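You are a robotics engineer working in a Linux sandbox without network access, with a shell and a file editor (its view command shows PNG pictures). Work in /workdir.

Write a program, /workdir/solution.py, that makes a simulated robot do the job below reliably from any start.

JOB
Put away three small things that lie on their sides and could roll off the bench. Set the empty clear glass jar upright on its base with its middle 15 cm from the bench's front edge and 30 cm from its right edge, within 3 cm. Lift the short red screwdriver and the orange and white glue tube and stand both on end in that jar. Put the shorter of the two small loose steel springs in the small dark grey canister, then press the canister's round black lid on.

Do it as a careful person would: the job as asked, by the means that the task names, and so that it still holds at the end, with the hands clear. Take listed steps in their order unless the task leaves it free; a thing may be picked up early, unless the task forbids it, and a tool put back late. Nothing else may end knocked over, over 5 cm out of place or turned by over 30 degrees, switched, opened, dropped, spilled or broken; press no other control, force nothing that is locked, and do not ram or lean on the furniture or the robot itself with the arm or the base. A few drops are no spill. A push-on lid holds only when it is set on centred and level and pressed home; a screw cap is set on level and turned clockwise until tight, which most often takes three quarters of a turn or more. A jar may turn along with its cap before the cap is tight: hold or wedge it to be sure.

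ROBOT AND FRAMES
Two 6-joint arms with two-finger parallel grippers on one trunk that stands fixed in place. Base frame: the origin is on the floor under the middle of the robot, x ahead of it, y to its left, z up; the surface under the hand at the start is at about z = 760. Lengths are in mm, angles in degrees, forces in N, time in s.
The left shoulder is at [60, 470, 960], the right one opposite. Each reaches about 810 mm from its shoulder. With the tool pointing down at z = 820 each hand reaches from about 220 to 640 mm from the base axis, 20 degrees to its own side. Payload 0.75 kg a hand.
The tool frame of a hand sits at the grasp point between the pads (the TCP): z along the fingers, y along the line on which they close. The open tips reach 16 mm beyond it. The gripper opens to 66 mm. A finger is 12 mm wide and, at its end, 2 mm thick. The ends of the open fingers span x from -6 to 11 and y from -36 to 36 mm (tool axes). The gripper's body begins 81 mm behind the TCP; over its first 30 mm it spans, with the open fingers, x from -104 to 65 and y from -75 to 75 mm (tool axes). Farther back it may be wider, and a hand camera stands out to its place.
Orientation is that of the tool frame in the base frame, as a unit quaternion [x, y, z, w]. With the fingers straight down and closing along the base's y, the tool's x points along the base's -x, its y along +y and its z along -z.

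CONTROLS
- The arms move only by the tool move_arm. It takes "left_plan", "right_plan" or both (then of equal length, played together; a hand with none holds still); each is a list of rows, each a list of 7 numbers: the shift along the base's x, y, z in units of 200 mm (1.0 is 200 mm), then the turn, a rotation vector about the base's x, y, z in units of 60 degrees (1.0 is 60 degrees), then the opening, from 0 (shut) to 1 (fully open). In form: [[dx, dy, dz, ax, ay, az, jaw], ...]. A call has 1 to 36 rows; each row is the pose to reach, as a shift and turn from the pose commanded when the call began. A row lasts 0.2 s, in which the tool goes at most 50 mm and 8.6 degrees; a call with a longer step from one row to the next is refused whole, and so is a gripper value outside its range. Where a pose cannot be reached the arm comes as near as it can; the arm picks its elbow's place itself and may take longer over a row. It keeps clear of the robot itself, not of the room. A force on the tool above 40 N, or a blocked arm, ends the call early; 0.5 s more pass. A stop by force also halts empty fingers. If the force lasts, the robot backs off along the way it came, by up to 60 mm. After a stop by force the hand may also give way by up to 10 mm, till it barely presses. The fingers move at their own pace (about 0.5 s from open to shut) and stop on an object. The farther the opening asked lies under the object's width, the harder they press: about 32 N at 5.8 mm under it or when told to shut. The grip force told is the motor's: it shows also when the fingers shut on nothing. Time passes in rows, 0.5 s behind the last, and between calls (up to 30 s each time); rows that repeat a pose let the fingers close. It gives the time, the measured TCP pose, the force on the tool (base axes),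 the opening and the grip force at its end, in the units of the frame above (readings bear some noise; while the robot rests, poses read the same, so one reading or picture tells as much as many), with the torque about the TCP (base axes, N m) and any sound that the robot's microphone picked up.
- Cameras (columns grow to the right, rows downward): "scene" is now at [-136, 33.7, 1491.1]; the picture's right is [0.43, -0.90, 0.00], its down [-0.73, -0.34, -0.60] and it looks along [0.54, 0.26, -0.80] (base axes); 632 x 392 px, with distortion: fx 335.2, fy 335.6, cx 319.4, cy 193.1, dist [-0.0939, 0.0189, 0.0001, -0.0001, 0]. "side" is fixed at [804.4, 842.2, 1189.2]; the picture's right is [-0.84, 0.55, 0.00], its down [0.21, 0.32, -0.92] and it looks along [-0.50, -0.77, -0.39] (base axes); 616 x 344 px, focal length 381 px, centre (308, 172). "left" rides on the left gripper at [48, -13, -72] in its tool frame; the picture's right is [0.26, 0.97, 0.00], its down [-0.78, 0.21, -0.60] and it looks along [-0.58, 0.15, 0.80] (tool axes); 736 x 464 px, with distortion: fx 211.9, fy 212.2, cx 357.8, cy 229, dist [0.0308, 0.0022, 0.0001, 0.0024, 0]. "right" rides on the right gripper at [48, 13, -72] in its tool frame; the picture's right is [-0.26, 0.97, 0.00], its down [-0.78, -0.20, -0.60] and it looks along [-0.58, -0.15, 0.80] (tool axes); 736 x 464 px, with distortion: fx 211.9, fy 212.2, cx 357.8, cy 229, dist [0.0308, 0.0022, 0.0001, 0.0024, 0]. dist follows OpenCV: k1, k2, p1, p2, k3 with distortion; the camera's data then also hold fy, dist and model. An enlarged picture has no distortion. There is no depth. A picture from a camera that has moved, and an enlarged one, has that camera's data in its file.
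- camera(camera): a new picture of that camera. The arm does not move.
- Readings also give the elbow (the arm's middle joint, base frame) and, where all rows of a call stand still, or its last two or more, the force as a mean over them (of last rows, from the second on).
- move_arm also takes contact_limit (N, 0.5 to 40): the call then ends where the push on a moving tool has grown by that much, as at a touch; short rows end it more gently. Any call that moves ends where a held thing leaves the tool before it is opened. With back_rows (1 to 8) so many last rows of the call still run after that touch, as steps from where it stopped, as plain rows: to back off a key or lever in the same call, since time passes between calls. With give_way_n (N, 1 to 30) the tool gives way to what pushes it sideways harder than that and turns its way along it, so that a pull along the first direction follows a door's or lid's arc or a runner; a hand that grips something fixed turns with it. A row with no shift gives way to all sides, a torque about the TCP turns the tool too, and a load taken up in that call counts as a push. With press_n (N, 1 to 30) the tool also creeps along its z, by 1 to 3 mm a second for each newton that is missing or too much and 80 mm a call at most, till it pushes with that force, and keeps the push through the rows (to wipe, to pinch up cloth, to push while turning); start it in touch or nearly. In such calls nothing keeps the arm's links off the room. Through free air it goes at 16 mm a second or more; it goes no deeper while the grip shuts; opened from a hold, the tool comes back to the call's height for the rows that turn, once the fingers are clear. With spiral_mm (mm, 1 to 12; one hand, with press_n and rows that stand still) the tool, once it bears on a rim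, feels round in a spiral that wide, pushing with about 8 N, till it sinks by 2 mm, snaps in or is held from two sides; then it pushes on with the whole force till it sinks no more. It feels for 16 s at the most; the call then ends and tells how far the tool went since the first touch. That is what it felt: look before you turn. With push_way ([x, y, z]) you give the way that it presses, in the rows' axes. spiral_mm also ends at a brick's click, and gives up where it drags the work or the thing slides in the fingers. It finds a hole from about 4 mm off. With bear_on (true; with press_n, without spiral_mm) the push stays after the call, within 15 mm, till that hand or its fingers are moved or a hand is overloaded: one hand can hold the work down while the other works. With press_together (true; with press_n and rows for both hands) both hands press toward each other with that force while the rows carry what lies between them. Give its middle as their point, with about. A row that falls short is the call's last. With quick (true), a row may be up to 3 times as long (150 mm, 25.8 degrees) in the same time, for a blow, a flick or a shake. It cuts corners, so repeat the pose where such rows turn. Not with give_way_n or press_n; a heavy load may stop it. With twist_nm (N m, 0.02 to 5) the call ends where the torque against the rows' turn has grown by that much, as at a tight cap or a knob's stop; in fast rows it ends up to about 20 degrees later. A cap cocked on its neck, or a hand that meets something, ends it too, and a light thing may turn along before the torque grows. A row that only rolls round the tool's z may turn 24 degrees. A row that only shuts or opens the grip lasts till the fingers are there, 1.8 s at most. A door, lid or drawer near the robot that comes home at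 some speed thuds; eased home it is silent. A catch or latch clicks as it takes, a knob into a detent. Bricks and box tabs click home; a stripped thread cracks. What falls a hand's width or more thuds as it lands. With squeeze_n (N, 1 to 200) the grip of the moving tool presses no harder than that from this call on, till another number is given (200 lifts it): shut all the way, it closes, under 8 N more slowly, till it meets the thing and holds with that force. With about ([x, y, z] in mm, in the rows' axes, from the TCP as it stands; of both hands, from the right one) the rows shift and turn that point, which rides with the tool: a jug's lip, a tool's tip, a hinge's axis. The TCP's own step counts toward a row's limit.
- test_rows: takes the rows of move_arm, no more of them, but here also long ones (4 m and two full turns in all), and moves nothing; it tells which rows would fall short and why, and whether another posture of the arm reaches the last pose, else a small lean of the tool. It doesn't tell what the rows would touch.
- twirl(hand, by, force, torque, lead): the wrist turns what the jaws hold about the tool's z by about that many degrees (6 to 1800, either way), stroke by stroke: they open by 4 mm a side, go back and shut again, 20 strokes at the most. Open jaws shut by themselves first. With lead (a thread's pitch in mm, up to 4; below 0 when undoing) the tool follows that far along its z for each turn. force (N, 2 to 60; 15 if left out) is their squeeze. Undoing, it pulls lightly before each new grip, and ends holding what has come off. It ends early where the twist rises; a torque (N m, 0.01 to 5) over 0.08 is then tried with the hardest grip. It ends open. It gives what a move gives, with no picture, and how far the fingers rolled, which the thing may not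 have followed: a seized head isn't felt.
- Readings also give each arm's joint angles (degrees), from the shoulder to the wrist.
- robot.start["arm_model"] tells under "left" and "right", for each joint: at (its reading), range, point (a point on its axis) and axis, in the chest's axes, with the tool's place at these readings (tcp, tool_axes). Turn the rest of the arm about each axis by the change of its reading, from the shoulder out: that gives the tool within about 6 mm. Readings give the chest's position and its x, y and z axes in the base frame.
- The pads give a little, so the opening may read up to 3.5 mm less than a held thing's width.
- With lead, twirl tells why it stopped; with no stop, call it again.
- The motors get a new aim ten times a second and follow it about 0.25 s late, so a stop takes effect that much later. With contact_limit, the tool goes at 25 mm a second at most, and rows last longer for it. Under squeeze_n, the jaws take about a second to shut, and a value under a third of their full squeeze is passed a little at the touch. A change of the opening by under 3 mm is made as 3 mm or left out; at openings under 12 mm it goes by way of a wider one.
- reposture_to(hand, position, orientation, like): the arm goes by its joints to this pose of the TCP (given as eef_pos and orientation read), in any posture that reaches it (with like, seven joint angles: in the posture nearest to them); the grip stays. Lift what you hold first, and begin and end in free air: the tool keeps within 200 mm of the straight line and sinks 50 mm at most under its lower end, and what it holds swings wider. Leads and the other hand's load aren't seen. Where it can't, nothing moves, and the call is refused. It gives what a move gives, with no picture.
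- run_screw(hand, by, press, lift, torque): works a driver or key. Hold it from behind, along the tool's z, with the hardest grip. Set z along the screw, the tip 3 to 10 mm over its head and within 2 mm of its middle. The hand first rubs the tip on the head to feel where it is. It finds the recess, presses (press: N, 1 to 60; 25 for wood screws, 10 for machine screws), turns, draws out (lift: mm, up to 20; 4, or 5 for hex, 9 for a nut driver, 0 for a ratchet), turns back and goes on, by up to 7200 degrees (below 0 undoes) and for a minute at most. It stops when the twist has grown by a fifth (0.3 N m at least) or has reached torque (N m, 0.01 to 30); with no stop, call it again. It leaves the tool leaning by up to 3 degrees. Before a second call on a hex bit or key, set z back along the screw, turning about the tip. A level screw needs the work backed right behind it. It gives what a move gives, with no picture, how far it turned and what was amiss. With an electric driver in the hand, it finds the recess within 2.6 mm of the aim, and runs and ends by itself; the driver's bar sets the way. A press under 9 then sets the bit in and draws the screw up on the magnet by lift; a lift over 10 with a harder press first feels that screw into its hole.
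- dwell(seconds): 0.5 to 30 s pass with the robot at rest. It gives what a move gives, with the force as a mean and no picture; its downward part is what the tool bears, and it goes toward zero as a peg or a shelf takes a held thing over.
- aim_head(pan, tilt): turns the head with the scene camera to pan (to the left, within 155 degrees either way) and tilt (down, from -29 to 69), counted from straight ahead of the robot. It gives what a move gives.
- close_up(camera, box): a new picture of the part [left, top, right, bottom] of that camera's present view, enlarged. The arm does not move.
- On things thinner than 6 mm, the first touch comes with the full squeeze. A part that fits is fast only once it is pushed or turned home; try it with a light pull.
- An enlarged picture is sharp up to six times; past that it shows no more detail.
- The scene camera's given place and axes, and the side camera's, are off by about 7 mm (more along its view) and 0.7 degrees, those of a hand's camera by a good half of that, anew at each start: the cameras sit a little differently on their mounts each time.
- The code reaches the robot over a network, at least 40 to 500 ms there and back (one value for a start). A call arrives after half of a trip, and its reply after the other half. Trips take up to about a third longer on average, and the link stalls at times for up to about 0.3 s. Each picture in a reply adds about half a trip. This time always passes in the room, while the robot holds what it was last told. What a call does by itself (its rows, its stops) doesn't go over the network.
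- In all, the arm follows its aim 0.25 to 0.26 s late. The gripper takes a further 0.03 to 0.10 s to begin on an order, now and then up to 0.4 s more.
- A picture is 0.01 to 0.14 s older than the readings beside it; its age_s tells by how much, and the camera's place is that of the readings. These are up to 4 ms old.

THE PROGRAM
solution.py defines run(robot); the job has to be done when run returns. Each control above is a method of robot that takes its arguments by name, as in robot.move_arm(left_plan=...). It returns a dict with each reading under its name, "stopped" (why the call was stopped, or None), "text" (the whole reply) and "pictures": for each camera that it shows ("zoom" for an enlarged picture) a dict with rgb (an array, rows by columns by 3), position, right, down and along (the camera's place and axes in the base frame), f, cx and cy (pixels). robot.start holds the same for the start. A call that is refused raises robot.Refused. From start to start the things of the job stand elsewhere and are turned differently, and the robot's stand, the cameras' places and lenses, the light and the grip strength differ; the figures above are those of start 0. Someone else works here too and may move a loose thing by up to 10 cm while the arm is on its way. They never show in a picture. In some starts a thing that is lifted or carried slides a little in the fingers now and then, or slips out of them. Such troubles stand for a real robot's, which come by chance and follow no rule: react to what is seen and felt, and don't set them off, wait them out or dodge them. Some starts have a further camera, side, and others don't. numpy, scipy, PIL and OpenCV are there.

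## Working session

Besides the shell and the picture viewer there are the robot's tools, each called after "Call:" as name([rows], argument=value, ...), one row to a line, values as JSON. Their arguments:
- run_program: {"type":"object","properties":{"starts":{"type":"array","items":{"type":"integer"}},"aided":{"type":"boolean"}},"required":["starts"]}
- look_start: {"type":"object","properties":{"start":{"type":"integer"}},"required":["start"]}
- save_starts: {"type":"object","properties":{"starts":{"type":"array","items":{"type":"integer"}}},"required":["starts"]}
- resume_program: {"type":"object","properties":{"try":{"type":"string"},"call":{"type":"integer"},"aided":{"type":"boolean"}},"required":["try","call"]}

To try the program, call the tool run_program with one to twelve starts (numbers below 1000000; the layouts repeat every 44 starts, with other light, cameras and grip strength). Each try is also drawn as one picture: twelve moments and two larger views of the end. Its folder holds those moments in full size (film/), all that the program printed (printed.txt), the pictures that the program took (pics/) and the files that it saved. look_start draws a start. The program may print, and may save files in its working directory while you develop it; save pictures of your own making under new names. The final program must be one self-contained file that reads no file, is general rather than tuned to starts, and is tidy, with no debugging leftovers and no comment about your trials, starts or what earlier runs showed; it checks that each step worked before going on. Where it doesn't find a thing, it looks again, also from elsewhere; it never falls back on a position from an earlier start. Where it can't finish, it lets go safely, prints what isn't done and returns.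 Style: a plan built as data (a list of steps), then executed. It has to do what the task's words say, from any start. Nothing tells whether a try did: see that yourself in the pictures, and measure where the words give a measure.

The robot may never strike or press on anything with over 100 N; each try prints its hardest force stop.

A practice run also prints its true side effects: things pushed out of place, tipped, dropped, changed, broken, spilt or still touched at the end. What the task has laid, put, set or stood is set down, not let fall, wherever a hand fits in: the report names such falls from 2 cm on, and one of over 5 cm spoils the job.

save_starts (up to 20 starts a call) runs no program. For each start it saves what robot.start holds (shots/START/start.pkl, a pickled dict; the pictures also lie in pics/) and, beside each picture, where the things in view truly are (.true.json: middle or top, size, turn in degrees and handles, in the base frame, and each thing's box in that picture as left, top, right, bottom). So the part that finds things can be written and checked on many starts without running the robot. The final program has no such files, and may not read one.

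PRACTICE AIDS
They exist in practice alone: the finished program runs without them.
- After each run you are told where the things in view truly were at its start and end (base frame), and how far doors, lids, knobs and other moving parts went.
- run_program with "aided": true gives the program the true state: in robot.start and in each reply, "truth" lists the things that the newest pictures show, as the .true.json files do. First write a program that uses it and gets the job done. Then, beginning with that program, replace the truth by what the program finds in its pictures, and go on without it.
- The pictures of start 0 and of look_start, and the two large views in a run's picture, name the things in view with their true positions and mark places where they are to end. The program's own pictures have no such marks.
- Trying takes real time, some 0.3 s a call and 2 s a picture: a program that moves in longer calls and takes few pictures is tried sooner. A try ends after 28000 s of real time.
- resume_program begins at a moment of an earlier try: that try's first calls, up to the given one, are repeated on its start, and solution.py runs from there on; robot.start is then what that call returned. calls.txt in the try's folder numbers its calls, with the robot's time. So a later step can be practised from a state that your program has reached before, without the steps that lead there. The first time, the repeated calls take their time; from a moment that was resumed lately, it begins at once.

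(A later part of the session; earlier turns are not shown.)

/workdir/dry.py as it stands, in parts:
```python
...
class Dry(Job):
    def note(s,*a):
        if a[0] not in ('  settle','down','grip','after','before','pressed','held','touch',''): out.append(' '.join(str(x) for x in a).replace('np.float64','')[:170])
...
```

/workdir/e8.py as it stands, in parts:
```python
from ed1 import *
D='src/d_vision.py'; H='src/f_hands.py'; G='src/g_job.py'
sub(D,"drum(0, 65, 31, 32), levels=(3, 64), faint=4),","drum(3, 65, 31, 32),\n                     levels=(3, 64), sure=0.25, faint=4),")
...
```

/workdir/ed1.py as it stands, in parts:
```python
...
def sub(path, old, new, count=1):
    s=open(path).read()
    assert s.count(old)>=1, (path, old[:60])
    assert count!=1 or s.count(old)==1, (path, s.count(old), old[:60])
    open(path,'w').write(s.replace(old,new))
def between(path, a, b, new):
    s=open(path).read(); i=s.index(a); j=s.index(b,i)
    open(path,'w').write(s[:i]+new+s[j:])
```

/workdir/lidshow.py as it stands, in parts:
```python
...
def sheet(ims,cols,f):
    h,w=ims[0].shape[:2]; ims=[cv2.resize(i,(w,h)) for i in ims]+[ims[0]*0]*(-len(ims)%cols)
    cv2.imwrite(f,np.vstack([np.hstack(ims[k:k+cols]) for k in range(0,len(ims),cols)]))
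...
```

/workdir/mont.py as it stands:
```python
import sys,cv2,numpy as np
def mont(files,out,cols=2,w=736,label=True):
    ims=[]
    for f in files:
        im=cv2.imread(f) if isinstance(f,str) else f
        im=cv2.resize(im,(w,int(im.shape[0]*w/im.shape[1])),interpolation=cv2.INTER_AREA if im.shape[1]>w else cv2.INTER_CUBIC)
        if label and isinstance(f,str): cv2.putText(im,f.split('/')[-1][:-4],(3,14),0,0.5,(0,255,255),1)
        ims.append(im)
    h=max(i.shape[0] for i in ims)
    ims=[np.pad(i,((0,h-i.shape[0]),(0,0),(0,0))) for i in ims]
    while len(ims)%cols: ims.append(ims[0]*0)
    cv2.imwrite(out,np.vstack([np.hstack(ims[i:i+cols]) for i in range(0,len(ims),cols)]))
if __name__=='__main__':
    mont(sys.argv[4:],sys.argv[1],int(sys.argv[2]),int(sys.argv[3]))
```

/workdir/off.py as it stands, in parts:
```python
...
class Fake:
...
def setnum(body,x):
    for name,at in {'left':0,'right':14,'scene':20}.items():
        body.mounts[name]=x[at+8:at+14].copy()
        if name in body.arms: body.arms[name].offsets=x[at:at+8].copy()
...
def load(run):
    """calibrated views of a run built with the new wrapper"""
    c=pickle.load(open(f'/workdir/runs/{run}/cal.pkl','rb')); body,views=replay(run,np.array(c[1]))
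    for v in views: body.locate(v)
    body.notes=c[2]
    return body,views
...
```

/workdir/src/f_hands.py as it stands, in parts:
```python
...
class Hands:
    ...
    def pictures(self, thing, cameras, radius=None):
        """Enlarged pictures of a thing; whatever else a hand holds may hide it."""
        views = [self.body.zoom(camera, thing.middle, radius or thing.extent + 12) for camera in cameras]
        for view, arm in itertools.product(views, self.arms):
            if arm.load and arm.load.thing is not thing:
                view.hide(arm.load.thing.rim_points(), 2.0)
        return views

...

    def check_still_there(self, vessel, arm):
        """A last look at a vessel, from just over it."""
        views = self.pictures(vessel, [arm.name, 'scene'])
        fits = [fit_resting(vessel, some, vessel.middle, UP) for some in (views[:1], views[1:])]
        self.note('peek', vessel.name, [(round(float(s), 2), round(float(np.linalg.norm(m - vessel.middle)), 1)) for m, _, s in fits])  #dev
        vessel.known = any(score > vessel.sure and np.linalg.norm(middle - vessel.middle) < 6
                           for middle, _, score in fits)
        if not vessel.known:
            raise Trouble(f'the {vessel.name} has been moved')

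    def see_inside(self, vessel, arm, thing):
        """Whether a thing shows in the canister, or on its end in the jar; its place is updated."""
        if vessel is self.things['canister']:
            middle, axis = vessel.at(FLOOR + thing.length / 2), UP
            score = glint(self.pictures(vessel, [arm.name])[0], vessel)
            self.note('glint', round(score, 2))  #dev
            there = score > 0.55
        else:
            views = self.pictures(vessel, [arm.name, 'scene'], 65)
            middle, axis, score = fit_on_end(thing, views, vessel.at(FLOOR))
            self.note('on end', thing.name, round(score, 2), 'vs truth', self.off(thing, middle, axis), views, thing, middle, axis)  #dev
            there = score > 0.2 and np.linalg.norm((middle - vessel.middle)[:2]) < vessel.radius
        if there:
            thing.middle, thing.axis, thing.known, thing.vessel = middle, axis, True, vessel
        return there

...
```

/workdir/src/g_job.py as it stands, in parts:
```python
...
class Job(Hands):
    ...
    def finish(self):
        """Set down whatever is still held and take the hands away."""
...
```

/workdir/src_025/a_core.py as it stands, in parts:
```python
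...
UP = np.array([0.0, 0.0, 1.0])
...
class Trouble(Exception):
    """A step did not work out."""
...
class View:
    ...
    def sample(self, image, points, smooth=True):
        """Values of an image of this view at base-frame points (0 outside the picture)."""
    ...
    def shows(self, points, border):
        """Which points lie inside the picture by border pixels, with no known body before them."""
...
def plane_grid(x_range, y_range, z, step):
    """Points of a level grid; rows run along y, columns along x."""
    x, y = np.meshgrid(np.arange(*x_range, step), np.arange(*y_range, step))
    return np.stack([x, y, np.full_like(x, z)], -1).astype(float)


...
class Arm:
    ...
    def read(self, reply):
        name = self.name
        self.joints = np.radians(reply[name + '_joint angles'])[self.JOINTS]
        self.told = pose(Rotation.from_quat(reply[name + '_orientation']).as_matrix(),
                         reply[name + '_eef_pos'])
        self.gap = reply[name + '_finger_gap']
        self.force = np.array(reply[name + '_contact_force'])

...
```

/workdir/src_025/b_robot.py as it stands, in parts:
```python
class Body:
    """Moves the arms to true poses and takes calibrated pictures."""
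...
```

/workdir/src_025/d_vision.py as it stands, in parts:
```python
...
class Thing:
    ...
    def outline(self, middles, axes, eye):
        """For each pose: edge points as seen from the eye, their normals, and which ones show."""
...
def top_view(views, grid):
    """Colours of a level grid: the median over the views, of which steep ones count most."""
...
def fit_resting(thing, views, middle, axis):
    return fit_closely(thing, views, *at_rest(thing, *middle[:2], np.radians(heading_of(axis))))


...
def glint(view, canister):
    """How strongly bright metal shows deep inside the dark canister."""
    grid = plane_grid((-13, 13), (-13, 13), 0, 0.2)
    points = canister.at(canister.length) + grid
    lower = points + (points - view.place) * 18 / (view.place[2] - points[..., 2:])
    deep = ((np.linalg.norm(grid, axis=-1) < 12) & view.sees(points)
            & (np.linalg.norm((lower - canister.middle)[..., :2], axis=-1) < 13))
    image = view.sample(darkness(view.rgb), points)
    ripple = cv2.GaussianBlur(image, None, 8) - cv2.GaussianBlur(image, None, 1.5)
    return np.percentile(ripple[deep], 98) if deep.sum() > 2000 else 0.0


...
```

```bash
cd /workdir; export OMP_NUM_THREADS=1; cat > e.py <<'E'
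from ed1 import *
F,G,V='src/f_hands.py','src/g_job.py','src/d_vision.py'
sub(V,"ripple = cv2.GaussianBlur(image, None, 8) - ","ripple = cv2.GaussianBlur(image, None, 4) - ")
sub(F,"there = score > 0.55","there = score > 0.3")
between(F,"    def check_still_there","    def see_inside",'''    def check_still_there(self, vessel, arm):
        """A last look at a vessel from just over it, with the cameras that see enough of it."""
        verdicts = []
        for view in self.pictures(vessel, [arm.name, 'scene']):
            points, _, edges = (item[0] for item in vessel.outline(vessel.middle[None], UP[None], view.place))
            self.note('  shows', round(view.shows(points[edges], 2).mean(), 2))  #dev
            if view.shows(points[edges], 2).mean() > 0.4:
                middle, _, score = fit_resting(vessel, [view], vessel.middle, UP)
                verdicts.append(score > vessel.sure and np.linalg.norm(middle - vessel.middle) < 6)
                self.note('peek', vessel.name, view.camera, round(score, 2), round(np.linalg.norm(middle - vessel.middle), 1))  #dev
        if verdicts and not any(verdicts):
            vessel.known = False
            raise Trouble(f'the {vessel.name} has been moved')

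''')
E
python3 e.py; grep -h peek runs/027_start147/notes.txt; awk '/FAULT spring/{f=1} f' runs/027_start140/notes.txt | grep -E 'spot|refit|TROU' | cut -c1-170 | head -26;  awk '/FAULT spring/{f=1} f' runs/027_start147/notes.txt | grep -E 'spot|refit|TROU' | cut -c1-170 | head -32; cat src/e_bench.py
```

```text
143 peek glass jar [(0.42, 0.3), (0.59, 1.8)]
258 peek glass jar [(0.58, 0.3), (0.49, 2.4)]
486 peek canister [(0.62, 0.0), (0.0, 0.0)]
551 peek canister [(0.0, 0.0), (0.0, 0.0)]
577 peek canister [(0.0, 0.0), (0.36, 1.3)]
251 TROUBLE the short spring slipped out of the fingers
270 spot short spring [([514.0, -91.0], 0.24), ([451.0, 84.0], 0.23), ([428.0, 100.0], 0.23)] [347.0, -101.0, 764.0] tilt 90
272 refit short spring 0.04 by [8.3 8.7 0. ] vs truth [175.0, 18.9, 0.3] tilt 90/90
275 refit short spring 0.03 by [-7.8  9.5  0. ] vs truth [96.6, 194.9, 0.3] tilt 90/90
277 refit short spring 0.03 by [6.  7.8 0. ] vs truth [87.2, 208.9, 0.3] tilt 90/90
279 refit short spring 0.17 by [20.5 15.3  0. ] vs truth [-82.4, 298.3, 0.3] tilt 90/90
281 refit short spring 0.11 by [-5.  13.3  0. ] vs truth [119.0, 196.8, 0.3] tilt 90/90
355 spot short spring [([637.0, 357.0], 0.48), ([597.0, 286.0], 0.42), ([300.0, 374.0], 0.41)] [347.0, -101.0, 764.0] tilt 90
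357 refit short spring 0.04 by [0.1 4.8 0. ] vs truth [290.1, 462.4, 0.3] tilt 90/90
359 refit short spring 0.11 by [0.5 7.7 0. ] vs truth [250.1, 394.2, 0.3] tilt 90/90
361 refit short spring 0.09 by [5.9 6.3 0. ] vs truth [-40.9, 481.4, 0.3] tilt 90/90
363 refit short spring 0.17 by [ 1.3 -5.6  0. ] vs truth [149.3, 539.7, 0.3] tilt 90/90
365 refit short spring 0.11 by [2.2 4.9 0. ] vs truth [251.8, 409.0, 0.3] tilt 90/90
367 refit short spring 0.24 by [3.5 2.4 0. ] vs truth [213.0, 529.1, 0.3] tilt 90/90
369 refit short spring 0.16 by [15.5 -0.1  0. ] vs truth [137.4, 527.9, 0.3] tilt 90/90
371 refit short spring 0.1 by [4.4 2.6 0. ] vs truth [113.0, 523.6, 0.3] tilt 90/90
373 refit short spring 0.08 by [ -2.8 -12.7   0. ] vs truth [-63.8, 441.5, 0.3] tilt 90/90
375 refit short spring 0.2 by [ 7.4 15.2  0. ] vs truth [245.9, 627.1, 0.3] tilt 90/90
375 TROUBLE the short spring was not found
394 spot short spring [([428.0, 102.0], 0.25), ([449.0, 86.0], 0.24), ([244.0, 182.0], 0.23)] [347.0, -101.0, 764.0] tilt 90
397 refit short spring 0.05 by [6.7 7.3 0. ] vs truth [87.4, 209.9, 0.3] tilt 90/90
399 refit short spring 0.05 by [ 7.6 10.5  0. ] vs truth [109.6, 197.0, 0.3] tilt 90/90
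401 refit short spring 0.11 by [14.8  0.5  0. ] vs truth [-88.2, 283.3, 0.3] tilt 90/90
403 refit short spring 0.07 by [-4.3  1.5  0. ] vs truth [141.3, 193.5, 0.3] tilt 90/90
405 refit short spring 0.22 by [ 8.7 12.5  0. ] vs truth [177.7, 127.2, 0.3] tilt 90/90
407 refit short spring 0.13 by [6.2 4.5 0. ] vs truth [-16.1, 216.7, 0.3] tilt 90/90
298 TROUBLE the short spring slipped out of the fingers
317 spot short spring [([343.0, 131.0], 0.27), ([248.0, 179.0], 0.23), ([430.0, 98.0], 0.21)] [363.0, -93.0, 764.0] tilt 90
320 refit short spring 0.14 by [ 1.2 -2.3  0. ] vs truth [-18.6, 222.0, 0.3] tilt 90/90
322 refit short spring 0.14 by [14.4 11.2  0. ] vs truth [-101.0, 283.1, 0.3] tilt 90/90
324 refit short spring 0.06 by [8.7 7.2 0. ] vs truth [75.5, 198.0, 0.3] tilt 90/90
326 refit short spring 0.06 by [-9.8 22.5  0. ] vs truth [75.8, 197.0, 0.3] tilt 90/90
328 refit short spring 0.22 by [ 8.2 -5.5  0. ] vs truth [167.2, 125.6, 0.3] tilt 90/90
402 spot short spring [([611.0, 248.0], 0.51), ([315.0, 376.0], 0.42), ([606.0, 264.0], 0.39)] [363.0, -93.0, 764.0] tilt 90
404 refit short spring 0.1 by [0.5 2.5 0. ] vs truth [248.9, 343.9, 0.3] tilt 90/90
406 refit short spring 0.1 by [21.9 11.6  0. ] vs truth [-25.8, 480.6, 0.3] tilt 90/90
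408 refit short spring 0.11 by [-0.4  0.2  0. ] vs truth [242.4, 356.8, 0.3] tilt 90/90
410 refit short spring 0.1 by [0.9 5.  0. ] vs truth [238.4, 380.4, 0.3] tilt 90/90
412 refit short spring 0.09 by [4.1 2.1 0. ] vs truth [98.6, 507.9, 0.3] tilt 90/90
414 refit short spring 0.06 by [-0.9  2.   0. ] vs truth [-70.4, 446.7, 0.3] tilt 90/90
416 refit short spring 0.16 by [ 1.8 -5.2  0. ] vs truth [140.3, 525.6, 0.3] tilt 90/90
418 refit short spring 0.21 by [4.  2.8 0. ] vs truth [200.8, 511.6, 0.3] tilt 90/90
420 refit short spring 0.11 by [-0.7 -9.   0. ] vs truth [215.6, 571.8, 0.3] tilt 90/90
422 refit short spring 0.13 by [6.1 4.7 0. ] vs truth [118.6, 518.7, 0.3] tilt 90/90
422 TROUBLE the short spring was not found
439 spot short spring [([338.0, 127.0], 0.3), ([347.0, -104.0], 0.26), ([248.0, 179.0], 0.23)] [363.0, -93.0, 764.0] tilt 90
442 refit short spring 0.13 by [3.9 1.1 0. ] vs truth [-20.8, 220.6, 0.3] tilt 90/90
445 refit short spring 0.4 by [11.8  9.4  0. ] vs truth [-4.2, -1.7, 0.3] tilt 90/90
448 refit short spring 0.41 by [ 0.2 -0.4  0. ] vs truth [-4.0, -2.1, 0.3] tilt 90/90
450 refit short spring 0.41 by [-0.5 -0.2  0. ] vs truth [-4.5, -2.3, 0.3] tilt 90/90
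480 refit canister 0.56 by [ 0.3 -0.3  0. ] vs truth [-1.4, -1.3, 0.5] tilt 0/0
498 refit canister 0.63 by [-1.3  4.2  0. ] vs truth [-1.7, -1.1, 0.5] tilt 0/0
503 refit canister lid 0.54 by [-1.   0.3  0. ] vs truth [-5.0, -1.5, 0.5] tilt 0/0
505 refit canister lid 0.62 by [-0.4 -0.5  0. ] vs truth [-5.5, -2.0, 0.5] tilt 0/0
520 refit canister 0.73 by [-1.7 -0.1  0. ] vs truth [-3.4, -1.2, 0.5] tilt 0/0
530 TROUBLE the canister lid slipped out of the fingers
534 refit canister lid 0.69 by [2.4 0.2 0. ] vs truth [-2.0, -1.0, -0.7] tilt 0/0
537 refit canister lid 0.68 by [0.  0.4 0. ] vs truth [-2.0, -0.6, -0.7] tilt 0/0


# ---------------------------------------------------------------- the bench

def find_corner(views):
    """Pose of the bench's front right corner; x runs to the back, y to the left."""
    grid = plane_grid((60, 560), (-420, 260), TABLE, 2)
    light = -cv2.GaussianBlur(darkness(top_view(views, grid)[0]), None, 0.8)
    found = []
    for heading in np.arange(-15, 15.1, 0.5):
        turn = rot(UP * np.radians(heading))
        cells = (grid @ turn.T - grid[0, 0]) / 2
        image = ndimage.map_coordinates(light, [cells[..., 1], cells[..., 0]], order=1, mode='nearest')
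        front = np.gradient(image, axis=1)[160:280, :160].mean(0)
        column = front.argmax()
        right = np.gradient(image, axis=0)[:200, column + 8:column + 70].mean(1)
        found.append((front.max() + right.max(), min(front.max(), right.max()),
                      pose(turn, turn @ grid[right.argmax(), column])))
    _, weaker, corner = max(found, key=lambda item: item[0])
    if weaker < 0.1:
        raise Trouble("the bench's edges were not found")
    return corner


def taken_or_bare(view):
    """Per pixel: 0 where hidden, 1 on the bare bench or its green mat, 2 on anything else."""
    r, g, b = np.moveaxis(np.float32(view.rgb), -1, 0)
    low, high = view.rgb.min(-1), view.rgb.max(-1)
    bare = (low > 125) & (low > 0.8 * high) | (g > 1.3 * np.maximum(r, b)) & (g > 70)
    bare = cv2.morphologyEx(np.uint8(bare), cv2.MORPH_OPEN, np.ones((3, 3), np.uint8))
    return np.uint8(view.free > 0) * (2 - bare)


class Bench:
    """The bench's place, and the distance from any point to its walls and the clutter on it."""
    CELL = 5
    DEPTH, WIDTH = 570, 800
    SIDE_WALL = (183, 255)  # how far behind the front edge it begins, and its height

    def __init__(self, views):
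        self.corner = find_corner(views)
        self.grid = plane_grid((100, 920), (-400, 720), TABLE, self.CELL)
        self.heights = np.zeros(self.grid.shape[:2])
        marks = [taken_or_bare(view) for view in views]
        for height in range(5, 111, self.CELL):
            bare = taken = 0
            for view, mark in zip(views, marks):
                found = view.sample(mark, self.grid + UP * height, smooth=False)
                behind = self.grid + (self.grid - view.place) * height / (view.place[2] - TABLE - height)
                bare = bare + (found == 1)
                taken = taken + ((found == 2) & self.holds(behind))
            self.heights[(bare <= 0.06 * taken) & (taken >= 8)] = height + 3
        back, left, _ = np.moveaxis(apply(inverse(self.corner), self.grid), -1, 0)
        begins, height = self.SIDE_WALL
        self.heights[(back > begins) & (left < 2) & (left > -24)] = height
        self.heights[back > self.DEPTH + 15] = height
        self.field = None

    def at(self, back, left, height=0.0):
        return apply(self.corner, [back, left, height])

    def holds(self, points):
        back, left, _ = np.moveaxis(apply(inverse(self.corner), points), -1, 0)
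        return (back > 0) & (back < self.DEPTH) & (left > 0) & (left < self.WIDTH)

    def forget(self, point, radius):
        """Take a thing that is tracked by itself out of the clutter."""
        near = np.linalg.norm((self.grid - point)[..., :2], axis=-1) < radius
        self.heights[near & (self.heights < 80)] = 0
        self.field = None

    def distance(self, points):
        if self.field is None:
            empty = np.arange(0.5, 70) * self.CELL > self.heights[..., None]
            self.field = (ndimage.distance_transform_edt(empty) - 0.5) * self.CELL
        cells = (points - self.grid[0, 0]) / self.CELL - [0, 0, 0.5]
        return ndimage.map_coordinates(self.field, cells.T[[1, 0, 2]], order=1, mode='nearest')
```

```bash
cd /workdir; export OMP_NUM_THREADS=1; cat > sp1.py <<'E'
from off import *
from lidshow import sheet
def getviews(run,lo,hi):
    c=pickle.load(open(f'runs/{run}/cal.pkl','rb'))
    st,log=pickle.load(open(f'runs/{run}/log.pkl','rb')); body=Body(Fake(st)); setnum(body,np.array(c[1])); V=[]
    for i,(n,k,rep) in enumerate(log[:hi]):
        if 'left_eef_pos' in rep:
            for a in body.arms.values(): a.read(rep)
        if i>=lo:
            for p in rep.get('pictures',{}).values():
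                p=dict(p); p['rgb']=cv2.imdecode(p['rgb'],1); v=body.finish(p,k['camera']); v.index=i; V.append(v)
    return V
CASES=[('027_start140',251,270,(347,-101)),('027_start140',375,394,(347,-101)),('027_start147',298,317,(363,-93)),('027_start147',422,439,(363,-93)),('027_start140',282,355,(347,-101))]
if __name__=='__main__':
    ims=[]
    for run,lo,hi,p in CASES[:4]:
        V=getviews(run,lo,hi); g=plane_grid((p[0]-45,p[0]+45),(p[1]-45,p[1]+45),764,0.45)
        row=[v.sample(v.rgb,g)[...,::-1] for v in V][:8]; row+= [row[0]*0]*(8-len(row)); ims+=row+[top_view(V,g)[0][...,::-1]]
    sheet([np.ascontiguousarray(i) for i in ims],9,'v/a.png')
E
python3 sp1.py
```

```text
(no output)
```

View /workdir/v/a.png

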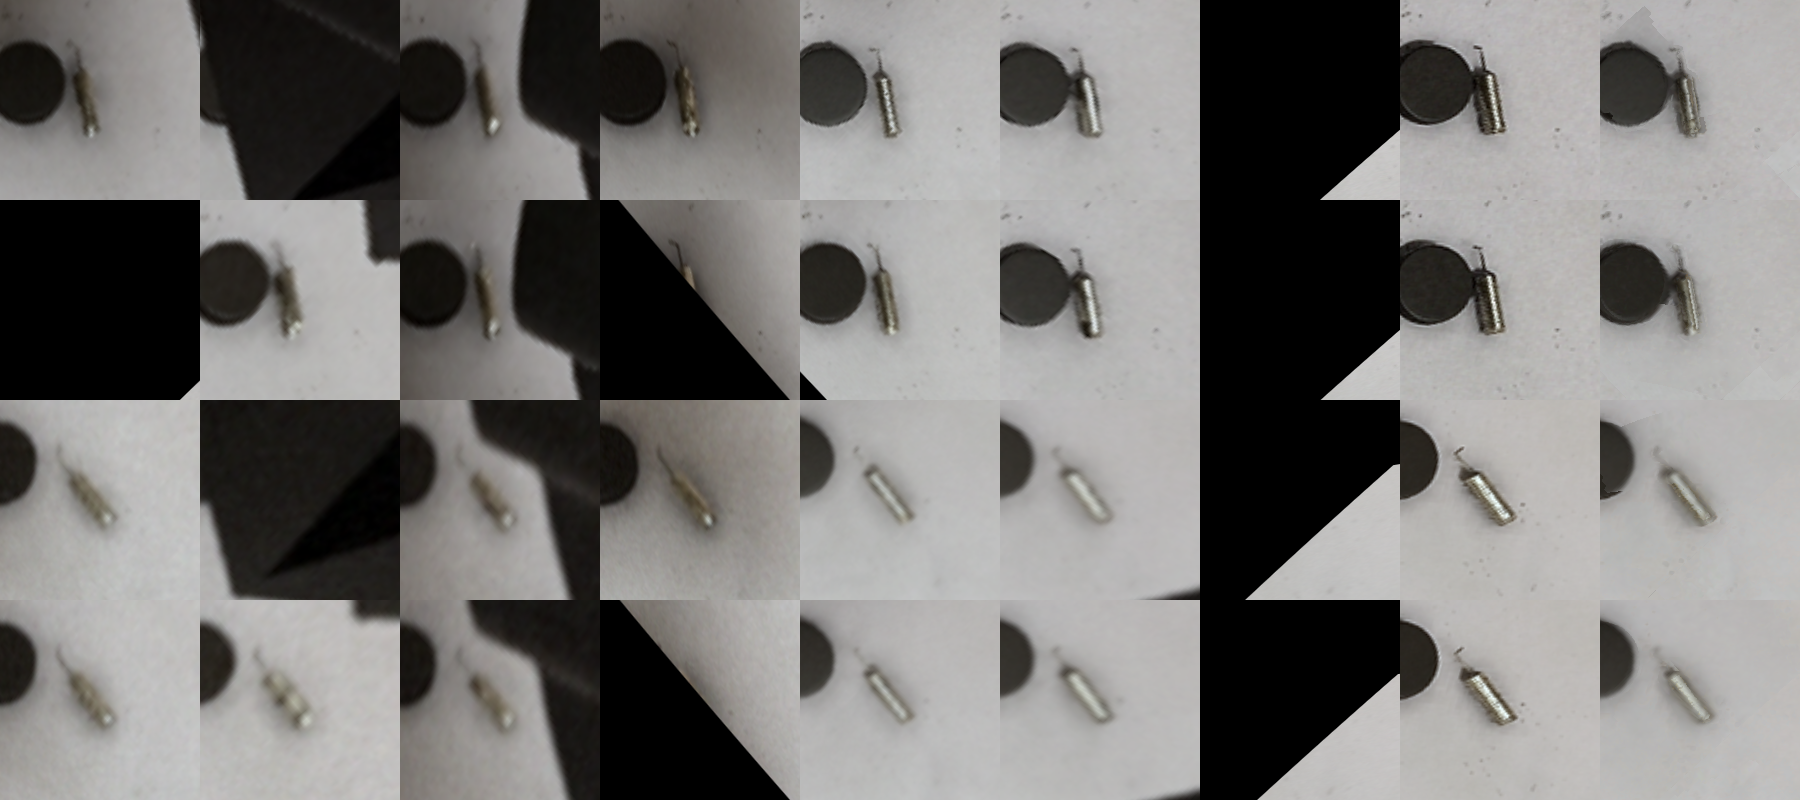

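```bash
cd /workdir && ls && wc -l src/*.py && cat build.py && cat src/a_core.py src/b_robot.py
```

```text
ba.py
ba_006_start10.pkl
ba_006_start3.pkl
build.py
calib1.py
devwrap.py
dry.py
e.py
e1.py
e2.py
e3.py
e4.py
e5.py
e6.py
e7.py
e8.py
ed1.py
exp1.py
exp10.py
exp2.py
exp3.py
exp4.py
exp5.py
exp6.py
exp7.py
exp8.py
exp9.py
fing.py
fing2.py
fitk.py
fr.pkl
fr.py
fr2.py
geo.py
gl2.py
glset.pkl
glset.py
glshow.py
jar1.py
jumps.py
lg.py
lib0.py
lidfit.py
lidfit2.py
lidfit3.py
lidset.pkl
lidset.py
lidshow.py
lidstat.py
mont.py
off.py
pics
plot.py
ref10.npy
ref3.npy
refits.pkl
runs
s7.py
shots
solution.py
sp1.py
src
src_025
st.py
start0
stops.py
t1.py
t10.py
t11.py
t12.py
t13.py
t14.py
t15.py
t16.py
t17.py
t18.py
t19.py
t2.py
t20.py
t21.py
t22.py
t23.py
t24.py
t25.py
t26.py
t27.py
t28.py
t29.py
t3.py
t30.py
t31.py
t32.py
t33.py
t34.py
t35.py
t36.py
t37.py
t38.py
t39.py
t4.py
t40.py
t41.py
t42.py
t43.py
t44.py
t45.py
t46.py
t47.py
t48.py
t49.py
t5.py
t50.py
t51.py
t52.py
t53.py
t6.py
t7.py
t8.py
t9.py
tab.py
v
   330 src/a_core.py
   155 src/b_robot.py
   191 src/c_calib.py
   353 src/d_vision.py
    77 src/e_bench.py
   437 src/f_hands.py
   545 src/g_job.py
  2088 total
import glob,pickle,sys,re
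s=''.join(open(f).read() for f in sorted(glob.glob('/workdir/src/*.py')))
if sys.argv[1:]==['final']:
    s=''.join(l for l in s.splitlines(True) if not l.rstrip().endswith('#dev'))
else:
    s+=''.join(open(f).read() for f in sys.argv[1:])+open('/workdir/devwrap.py').read()+'_CAL={}\n'
open('/workdir/solution.py','w').write(s); compile(s,'s','exec')
"""Put the screwdriver and the glue tube in the jar and the short spring in the canister.

The arms' readings are off by joint offsets, so the program first calibrates both arms and
the cameras against each other from pictures of the bench. All later poses are true poses in
the base frame (mm, radians unless a name says degrees), held as 4 x 4 matrices.
"""
import collections
import contextlib
import copy
import itertools

import cv2
import numpy as np
from scipy import ndimage
from scipy.spatial import ConvexHull
from scipy.spatial.transform import Rotation

TABLE = 760.0
UP = np.array([0.0, 0.0, 1.0])
OPEN = 66.0
PADS = np.array([3.0, 0.0, 16.0])  # middle between the ends of the fingers, in the tool frame
# Cross sections of one finger: tool z, half width along x, inner and outer face along y.
FINGER = np.array([[16, 5.5, 0, 1.6], [0, 11, 1.4, 8], [-20, 18, 3.2, 17],
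                   [-40, 26, 5, 25], [-55, 30, 6.3, 27], [-78, 30, 6.3, 27]])


class Trouble(Exception):
    """A step did not work out."""


# ---------------------------------------------------------------- geometry

def unit(v):
    v = np.asarray(v, float)
    return v / np.linalg.norm(v, axis=-1, keepdims=True)


def rot(vector):
    return cv2.Rodrigues(np.asarray(vector, float))[0]


def rotvec(matrix):
    return Rotation.from_matrix(matrix[:3, :3]).as_rotvec()


def pose(rotation, position):
    matrix = np.eye(4)
    matrix[:3, :3], matrix[:3, 3] = rotation, position
    return matrix


def inverse(matrix):
    return pose(matrix[:3, :3].T, -matrix[:3, :3].T @ matrix[:3, 3])


def apply(matrix, points):
    return np.asarray(points, float) @ matrix[:3, :3].T + matrix[:3, 3]


def shifted(matrix, by):
    return pose(matrix[:3, :3], matrix[:3, 3] + by)


def difference(target, now):
    """Shift and turn (base axes) that lead from one pose to another."""
    return target[:3, 3] - now[:3, 3], rotvec(target[:3, :3] @ now[:3, :3].T)


def blend(first, last, share):
    shift, turn = difference(last, first)
    return pose(rot(turn * share) @ first[:3, :3], first[:3, 3] + shift * share)


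def flat(degrees):
    """The level direction with this heading."""
    a = np.radians(degrees)
    return np.array([np.cos(a), np.sin(a), 0.0])


def heading_of(vector):
    return np.degrees(np.arctan2(vector[1], vector[0]))


def facing(heading, pitch=0.0, spin=0.0):
    """Tool axes: fingers down, swung forward by pitch along heading, spun about themselves."""
    return (rot(UP * np.radians(heading)) @ rot([0, -np.radians(pitch), 0])
            @ np.diag([-1.0, 1.0, -1.0]) @ rot(UP * np.radians(spin)))


def pads_at(rotation, point):
    """The tool pose that has the middle of the fingertips' ends at a point."""
    return pose(rotation, point - rotation @ PADS)


def skew(v):
    return np.cross(np.eye(3), np.asarray(v)[..., None, :])


def fingers(gap):
    """Corners of the cross sections of both fingers in the tool frame."""
    return np.array([[[PADS[0] + sx * half, side * (gap / 2 + y), z]
                      for z, half, *faces in FINGER for sx in (-1, 1) for y in faces]
                     for side in (-1, 1)])


def finger_edges(gap):
    """Points along the edges of both fingers in the tool frame."""
    sections = fingers(gap).reshape(2, -1, 4, 3)
    return np.linspace(sections[:, :3], sections[:, 1:4], 5).reshape(-1, 3)


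def block(*ranges):
    """Points all through a box."""
    return np.array(list(itertools.product(*(np.linspace(low, high, int((high - low) / 20) + 2)
                                             for low, high in ranges))))


# The rest of a hand in the tool frame: finger rail, camera, camera bracket and wrist.
HAND = [block((-30, 30), (-75, 75), (-111, -78)), block((30, 65), (-32, 32), (-111, -77)),
        block((-104, -30), (-25, 25), (-135, -81)), block((-30, 30), (-32, 32), (-225, -111))]


# ---------------------------------------------------------------- cameras

class View:
    """One picture with its camera model."""

    def __init__(self, picture, camera, joints=None):
        self.rgb = np.ascontiguousarray(picture['rgb'])
        self.camera, self.joints = camera, joints
        axes = np.array([picture['right'], picture['down'], picture['along']], float).T
        self.told = pose(Rotation.from_matrix(axes).as_matrix(), picture['position'])
        self.pose = self.told
        self.focal = np.array([picture['f'], picture.get('fy', picture['f'])], float)
        self.middle = np.array([picture['cx'], picture['cy']], float)
        dist = picture.get('dist')
        self.dist = np.zeros(5) if dist is None else np.array(dist, float)
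        self.size = np.array(self.rgb.shape[1::-1])
        self.free = np.full(self.rgb.shape[:2], 255, np.uint8)
        self.blockers = []

    @property
    def place(self):
        return self.pose[:3, 3]

    def project(self, points):
        """Pixels of base-frame points; far outside the picture for those behind the camera."""
        q = (np.asarray(points, float) - self.place) @ self.pose[:3, :3]
        depth = np.maximum(q[..., 2], 1e-3)
        x, y = np.clip(q[..., 0] / depth, -4, 4), np.clip(q[..., 1] / depth, -4, 4)
        if self.dist.any():
            k1, k2, p1, p2, k3 = self.dist
            r2 = x * x + y * y
            gain = 1 + r2 * (k1 + r2 * (k2 + r2 * k3))
            x, y = (x * gain + 2 * p1 * x * y + p2 * (r2 + 2 * x * x),
                    y * gain + 2 * p2 * x * y + p1 * (r2 + 2 * y * y))
        return np.stack([x, y], -1) * self.focal + self.middle

    def sample(self, image, points, smooth=True):
        """Values of an image of this view at base-frame points (0 outside the picture)."""
        pixels = self.project(points).astype(np.float32)
        count = pixels.size // 2
        grid = np.zeros((-(-count // 1024) * 1024, 2), np.float32)
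        grid[:count] = pixels.reshape(-1, 2)
        found = cv2.remap(image, grid.reshape(-1, 1024, 2), None,
                          cv2.INTER_LINEAR if smooth else cv2.INTER_NEAREST)
        tail = image.shape[2:]
        return found.reshape((-1,) + tail)[:count].reshape(pixels.shape[:-1] + tail)

    def sees(self, points):
        return self.sample(self.free, points, smooth=False) > 0

    def scale(self, points):
        """Pixels per mm at these points."""
        return self.focal[0] / np.maximum((points - self.place) @ self.pose[:3, 2], 20)

    def crop(self, point, radius):
        """The part of the view that shows a ball round a point, or None."""
        pixels = self.project(point + radius * np.array(list(itertools.product((-1, 1), repeat=3))))
        low = np.clip(pixels.min(0), 0, self.size).astype(int)
        high = np.clip(pixels.max(0), 0, self.size).astype(int)
        if (high - low).min() < 8:
            return None
        part = copy.copy(self)
        window = slice(low[1], high[1]), slice(low[0], high[0])
        part.rgb, part.free = self.rgb[window].copy(), self.free[window].copy()
        part.middle, part.size = self.middle - low, high - low
        return part

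    def balance(self):
        """Scale the colours so that the bench top comes out an even light grey."""
        grid = plane_grid((240, 680), (-160, 460), TABLE, 4)
        colours = np.float32(self.sample(self.rgb, grid)[self.sees(grid)])
        colours = colours[colours.min(1) > np.maximum(0.7 * colours.max(1), 70)]
        if len(colours) > 40:
            white = np.median(colours[colours.sum(1) >= np.median(colours.sum(1))], 0)
            self.rgb = np.uint8(np.clip(self.rgb * (200 / np.maximum(white, 90)), 0, 255))

    def hide(self, points, margin=0.0):
        """Note a convex body that hides what lies behind it."""
        ahead = points[unit(points - self.place) @ self.pose[:3, 2] > 0.1]
        if len(ahead) >= 3:
            self.blockers.append(ConvexHull(points).equations - [0, 0, 0, margin])
            hull = cv2.convexHull(np.int32(np.clip(self.project(ahead), -9000, 9000)))
            cv2.fillConvexPoly(self.free, hull, 0)
            cv2.polylines(self.free, [hull], True, 0, int(2 * margin * self.scale(ahead[0])) + 1)

    def shows(self, points, border):
        """Which points lie inside the picture by border pixels, with no known body before them."""
        pixels = self.project(points)
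        shown = ((pixels > border) & (pixels < self.size - 1 - border)).all(1)
        for faces in self.blockers:
            rate = (points - self.place) @ faces[:, :3].T + 1e-9
            share = -(faces[:, :3] @ self.place + faces[:, 3]) / rate
            enters, leaves = np.where(rate < 0, share, 0).max(1), np.where(rate > 0, share, 1).min(1)
            shown &= enters >= np.minimum(leaves, 1)
        return shown


def plane_grid(x_range, y_range, z, step):
    """Points of a level grid; rows run along y, columns along x."""
    x, y = np.meshgrid(np.arange(*x_range, step), np.arange(*y_range, step))
    return np.stack([x, y, np.full_like(x, z)], -1).astype(float)


# ---------------------------------------------------------------- arms

class Arm:
    """Kinematics of one arm, with the calibrated difference between read and true pose."""
    JOINTS = [0, 1, 3, 4, 5, 6]
    GIVE = np.radians([0.153, 0.153, 0.153, 0.57, 0.57, 0.57]) / 1000  # of each joint, per N mm

    def __init__(self, name, start):
        model = start['arm_model'][name]
        chest = pose(np.array(start['chest axes']).T, start['chest position'])
        pick = lambda key: np.array([model[key][j] for j in self.JOINTS], float)
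        self.name = name
        self.axes = unit(pick('axis')) @ chest[:3, :3].T
        self.points = apply(chest, pick('point'))
        self.zero, self.limits = np.radians(pick('at')), np.radians(pick('range'))
        tool_axes = Rotation.from_matrix(np.array(model['tool_axes']).T).as_matrix()
        self.tool = chest @ pose(tool_axes, model['tcp'])
        self.offsets = np.zeros(8)
        self.read(start)
        self.commanded, self.jaw = self.told, min(self.gap / OPEN, 1.0)
        self.lead, self.bias, self.doubt = np.zeros(6), np.zeros(6), 1.0
        self.load = None

    def read(self, reply):
        name = self.name
        self.joints = np.radians(reply[name + '_joint angles'])[self.JOINTS]
        self.told = pose(Rotation.from_quat(reply[name + '_orientation']).as_matrix(),
                         reply[name + '_eef_pos'])
        self.gap = reply[name + '_finger_gap']
        self.force = np.array(reply[name + '_contact_force'])

    def chain(self, joints):
        """Joint axes, points on them and the tool pose."""
        turn, shift = np.eye(3), np.zeros(3)
        axes, points = np.empty((6, 3)), np.empty((6, 3))
        for j, angle in enumerate(joints - self.zero):
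            axes[j], points[j] = turn @ self.axes[j], turn @ self.points[j] + shift
            turn = turn @ rot(self.axes[j] * angle)
            shift = points[j] - turn @ self.points[j]
        return axes, points, pose(turn, shift) @ self.tool

    def error_terms(self, joints):
        """Joint errors per calibration number: six offsets, sag of shoulder and elbow."""
        axes, points, tool = self.chain(joints)
        hand = apply(tool, [0, 0, -130])
        terms = np.c_[np.eye(6), np.zeros((6, 2))]
        for k, j in enumerate((1, 2)):
            terms[j, 6 + k] = axes[j] @ np.cross(hand - points[j], -UP) / 300
        return terms

    def correction(self, joints):
        """The rigid motion that takes read poses to true ones in this posture."""
        true = joints + self.error_terms(joints) @ self.offsets
        return self.chain(true)[2] @ inverse(self.chain(joints)[2])

    @property
    def pose(self):
        return self.correction(self.joints) @ self.told

    def solve(self, target, seed):
        """Joint angles near the seed that give this read pose, or None."""
        joints = np.array(seed, float)
        for _ in range(40):
            axes, points, tool = self.chain(joints)
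            shift, turn = difference(target, tool)
            if np.linalg.norm(shift) < 0.02 and np.linalg.norm(turn) < 2e-4:
                return joints
            jacobian = np.r_[np.cross(axes, tool[:3, 3] - points).T, 200 * axes.T]
            step = np.linalg.solve(jacobian.T @ jacobian + 4 * np.eye(6),
                                   jacobian.T @ np.r_[shift, 200 * turn])
            joints += step * min(1.0, 0.5 / np.abs(step).max())
        return None

    def posture(self, target, margin=3.0):
        """Read joint angles for a true pose (elbow up, wrist bent down), or None."""
        wrist = apply(target, [0, 0, -200]) - self.points[0]
        seed = np.radians([0, 20, 75, 0, 85, 0])
        now = self.chain(seed)[1][4] - self.points[0]
        seed[0] += self.axes[0, 2] * np.radians(heading_of(wrist) - heading_of(now))
        axes, _, tool = self.chain(seed)
        seed[5] += axes[5] @ rotvec(target[:3, :3] @ tool[:3, :3].T)
        joints = self.solve(target, seed)
        if joints is None:
            return None
        joints -= self.error_terms(joints) @ self.offsets
        joints = (joints + np.pi) % (2 * np.pi) - np.pi
        return joints if self.room(joints) > margin and joints[4] > 0.15 else None

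    def command_for(self, told, joints):
        """The command that brings the arm to a read pose against its friction and sag.

        Each joint's lead runs from -1 to 1 over the band in which its friction holds it still.
        """
        tool = self.chain(joints)[2]
        load = np.hypot(*(apply(tool, [0, 0, -150]) - self.points[1])[:2]) / 500
        lag = self.lead * [0.1, 0.72 + 0.45 * load, 0.45, 0.05, 0.2, 0.15]
        lag[1] -= 1.3 * load
        aim = self.chain(joints + np.radians(lag))[2] @ inverse(tool) @ told
        return pose(rot(self.bias[3:]) @ aim[:3, :3], aim[:3, 3] + self.bias[:3])

    def room(self, joints):
        """Degrees to the nearest joint limit; a stretched elbow counts as one."""
        spare = np.degrees(np.minimum(joints - self.limits[:, 0], self.limits[:, 1] - joints))
        spare[2] -= 14
        return spare.min()


class Body:
    """Moves the arms to true poses and takes calibrated pictures."""

    def __init__(self, robot):
        self.robot = robot
        self.arms = {name: Arm(name, robot.start) for name in ('left', 'right')}
        self.mounts = {name: np.zeros(6) for name in ('left', 'right', 'scene')}
        self.lenses = {name: View(robot.start['pictures'][name], name) for name in self.mounts}
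        self.on_hand = {name: inverse(arm.told) @ self.lenses[name].told
                        for name, arm in self.arms.items()}
        self.reply, self.sounds = robot.start, ''

    def call(self, control, **arguments):
        try:
            self.reply = getattr(self.robot, control)(**arguments)
        except self.robot.Refused as refusal:
            raise Trouble(f'{control} was refused: {refusal}')
        for arm in self.arms.values():
            arm.read(self.reply)
        self.sounds += str(self.reply.get('heard', ''))
        return self.reply

    # ---- pictures

    def locate(self, view):
        """Give a view its calibrated camera pose."""
        mount = self.mounts[view.camera]
        view.pose = view.told @ pose(rot(mount[:3]), mount[3:])
        if view.joints is not None:
            view.pose = self.arms[view.camera].correction(view.joints) @ view.pose
        return view

    def finish(self, picture, camera):
        arm = self.arms.get(camera)
        view = self.locate(View(picture, camera, arm.joints.copy() if arm else None))
        for other in self.arms.values():
            for points in fingers(other.gap):
                view.hide(apply(other.pose, points[points[:, 2] > -60]), 1.2)
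            for points in HAND if other is not arm else ():
                view.hide(apply(other.pose, points))
        view.balance()
        return view

    def look(self, camera):
        self.lenses[camera] = self.finish(self.robot.camera(camera=camera)['pictures'][camera], camera)
        return self.lenses[camera]

    def eye(self, camera, tool=None):
        """The camera's model at its present place, or with its hand at a true pose."""
        view = copy.copy(self.lenses[camera])
        view.free, view.blockers = np.full_like(view.free, 255), []
        if camera in self.arms:
            mount = self.mounts[camera]
            tool = self.arms[camera].pose if tool is None else tool
            view.pose = tool @ self.on_hand[camera] @ pose(rot(mount[:3]), mount[3:])
        return view

    def zoom(self, camera, point, radius):
        """An enlarged picture of a ball round a point."""
        view = self.eye(camera)
        rim = point + radius * np.r_[view.pose[:3, :2].T, -view.pose[:3, :2].T]
        pixels = view.project(rim)
        share = np.clip((np.ptp(pixels, axis=0) / view.size).max(), 1 / 6, 0.9)
        span = np.ceil(view.size * share)
        corner = np.clip(np.round(pixels.mean(0) - span / 2), 0, view.size - 1 - span)
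        box = [int(n) for n in (*corner, *(corner + span))]
        return self.finish(self.robot.close_up(camera=camera, box=box)['pictures']['zoom'], camera)

    # ---- motion

    def play(self, arm, poses, **options):
        """Run commanded poses as rows; returns why the call stopped, or None."""
        rows, last = [], arm.commanded
        for target in poses:
            shift, turn = difference(target, last)
            count = int(max(np.linalg.norm(shift) / 48, np.degrees(np.linalg.norm(turn)) / 8.2)) + 1
            rows += [blend(last, target, (k + 1) / count) for k in range(count)]
            last = target
        for first in range(0, len(rows), 36):
            part = rows[first:first + 36]
            steps = [difference(target, arm.commanded) for target in part]
            plan = [[*map(float, shift / 200), *map(float, np.degrees(turn) / 60), float(arm.jaw)]
                    for shift, turn in steps]
            stopped = self.call('move_arm', **{arm.name + '_plan': plan}, **options)['stopped']
            if stopped:
                arm.commanded, arm.doubt = arm.told, 1.0
                return stopped
            arm.commanded = part[-1]
        return None

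    def route(self, arm, targets, stride):
        """Read poses and joints along straight lines through true poses."""
        path, now, joints = [], arm.told, arm.solve(arm.told, arm.joints)
        joints = arm.joints if joints is None else joints
        for target in targets:
            goal = arm.posture(target, margin=0)
            if goal is None:
                raise Trouble(f'the {arm.name} hand cannot reach {target[:3, 3].round()}')
            end = inverse(arm.correction(goal)) @ target
            exact = arm.solve(end, goal)
            goal = goal if exact is None else exact
            shift = end[:3, 3] - now[:3, 3]
            between = lambda share: arm.chain(joints + (goal - joints) * share)[2]
            sweep = sum(np.linalg.norm(difference(between((k + 1) / 6), between(k / 6))[1])
                        for k in range(6))
            count = int(np.ceil(max(np.linalg.norm(shift) / stride, np.degrees(sweep) / 6.5, 1)))
            seed = joints
            for share in np.arange(1, count + 1) / count:
                turn = between(share) if sweep > 0.2 and share < 1 else blend(now, end, share)
                told = pose(turn[:3, :3], now[:3, 3] + shift * share)
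                exact = arm.solve(told, seed)
                seed = joints + (goal - joints) * share if exact is None else exact
                path.append((told, seed))
            now, joints = end, goal
        return path

    def go(self, arm, *targets, stride=40.0, free=True, **options):
        """Move through true poses; in free air the miss at the end corrects later commands."""
        path = self.route(arm, targets, stride)
        poses, last = [], arm.solve(arm.told, arm.joints)
        for told, joints in path:
            step = joints - (arm.joints if last is None else last)
            arm.lead = np.clip(arm.lead + step / np.radians(0.08), -1, 1)
            poses.append(arm.command_for(told, joints))
            last = joints
        stopped = self.play(arm, poses + poses[-1:], **options)
        if free and not stopped:
            shift, turn = difference(path[-1][0], arm.told)
            arm.bias += arm.doubt * np.r_[np.clip(shift, -15, 15), np.clip(turn, -0.03, 0.03) / 2]
            arm.doubt = 0.55
        return stopped

    def press(self, arm, force):
        """Creep down and push with a force; returns how far the tool sank."""
        before = arm.told
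        if not self.play(arm, [arm.commanded] * 15, press_n=force, push_way=[0, 0, -1]):
            arm.commanded, arm.doubt = shifted(arm.commanded, UP * (arm.told - before)[2, 3]), 1.0
        return before[2, 3] - arm.told[2, 3]

    def push(self, arm, resting, force):
        """Push straight down from a resting command, with each joint led by as much as it gives."""
        joints = arm.solve(resting, arm.joints)
        if joints is None:
            raise Trouble(f'the {arm.name} hand cannot push here')
        axes, points, tool = arm.chain(joints)
        torques = np.cross(axes, apply(tool, PADS) - points) @ (-UP * force)
        return self.play(arm, [arm.chain(joints + arm.GIVE * torques)[2]] * 3)

    def jaws(self, arm, gap, **options):
        """Set the opening in mm and wait for the fingers."""
        arm.jaw = np.clip(gap / OPEN, 0, 1)
        self.play(arm, [arm.commanded] * 2, **options)
        return arm.gap
```

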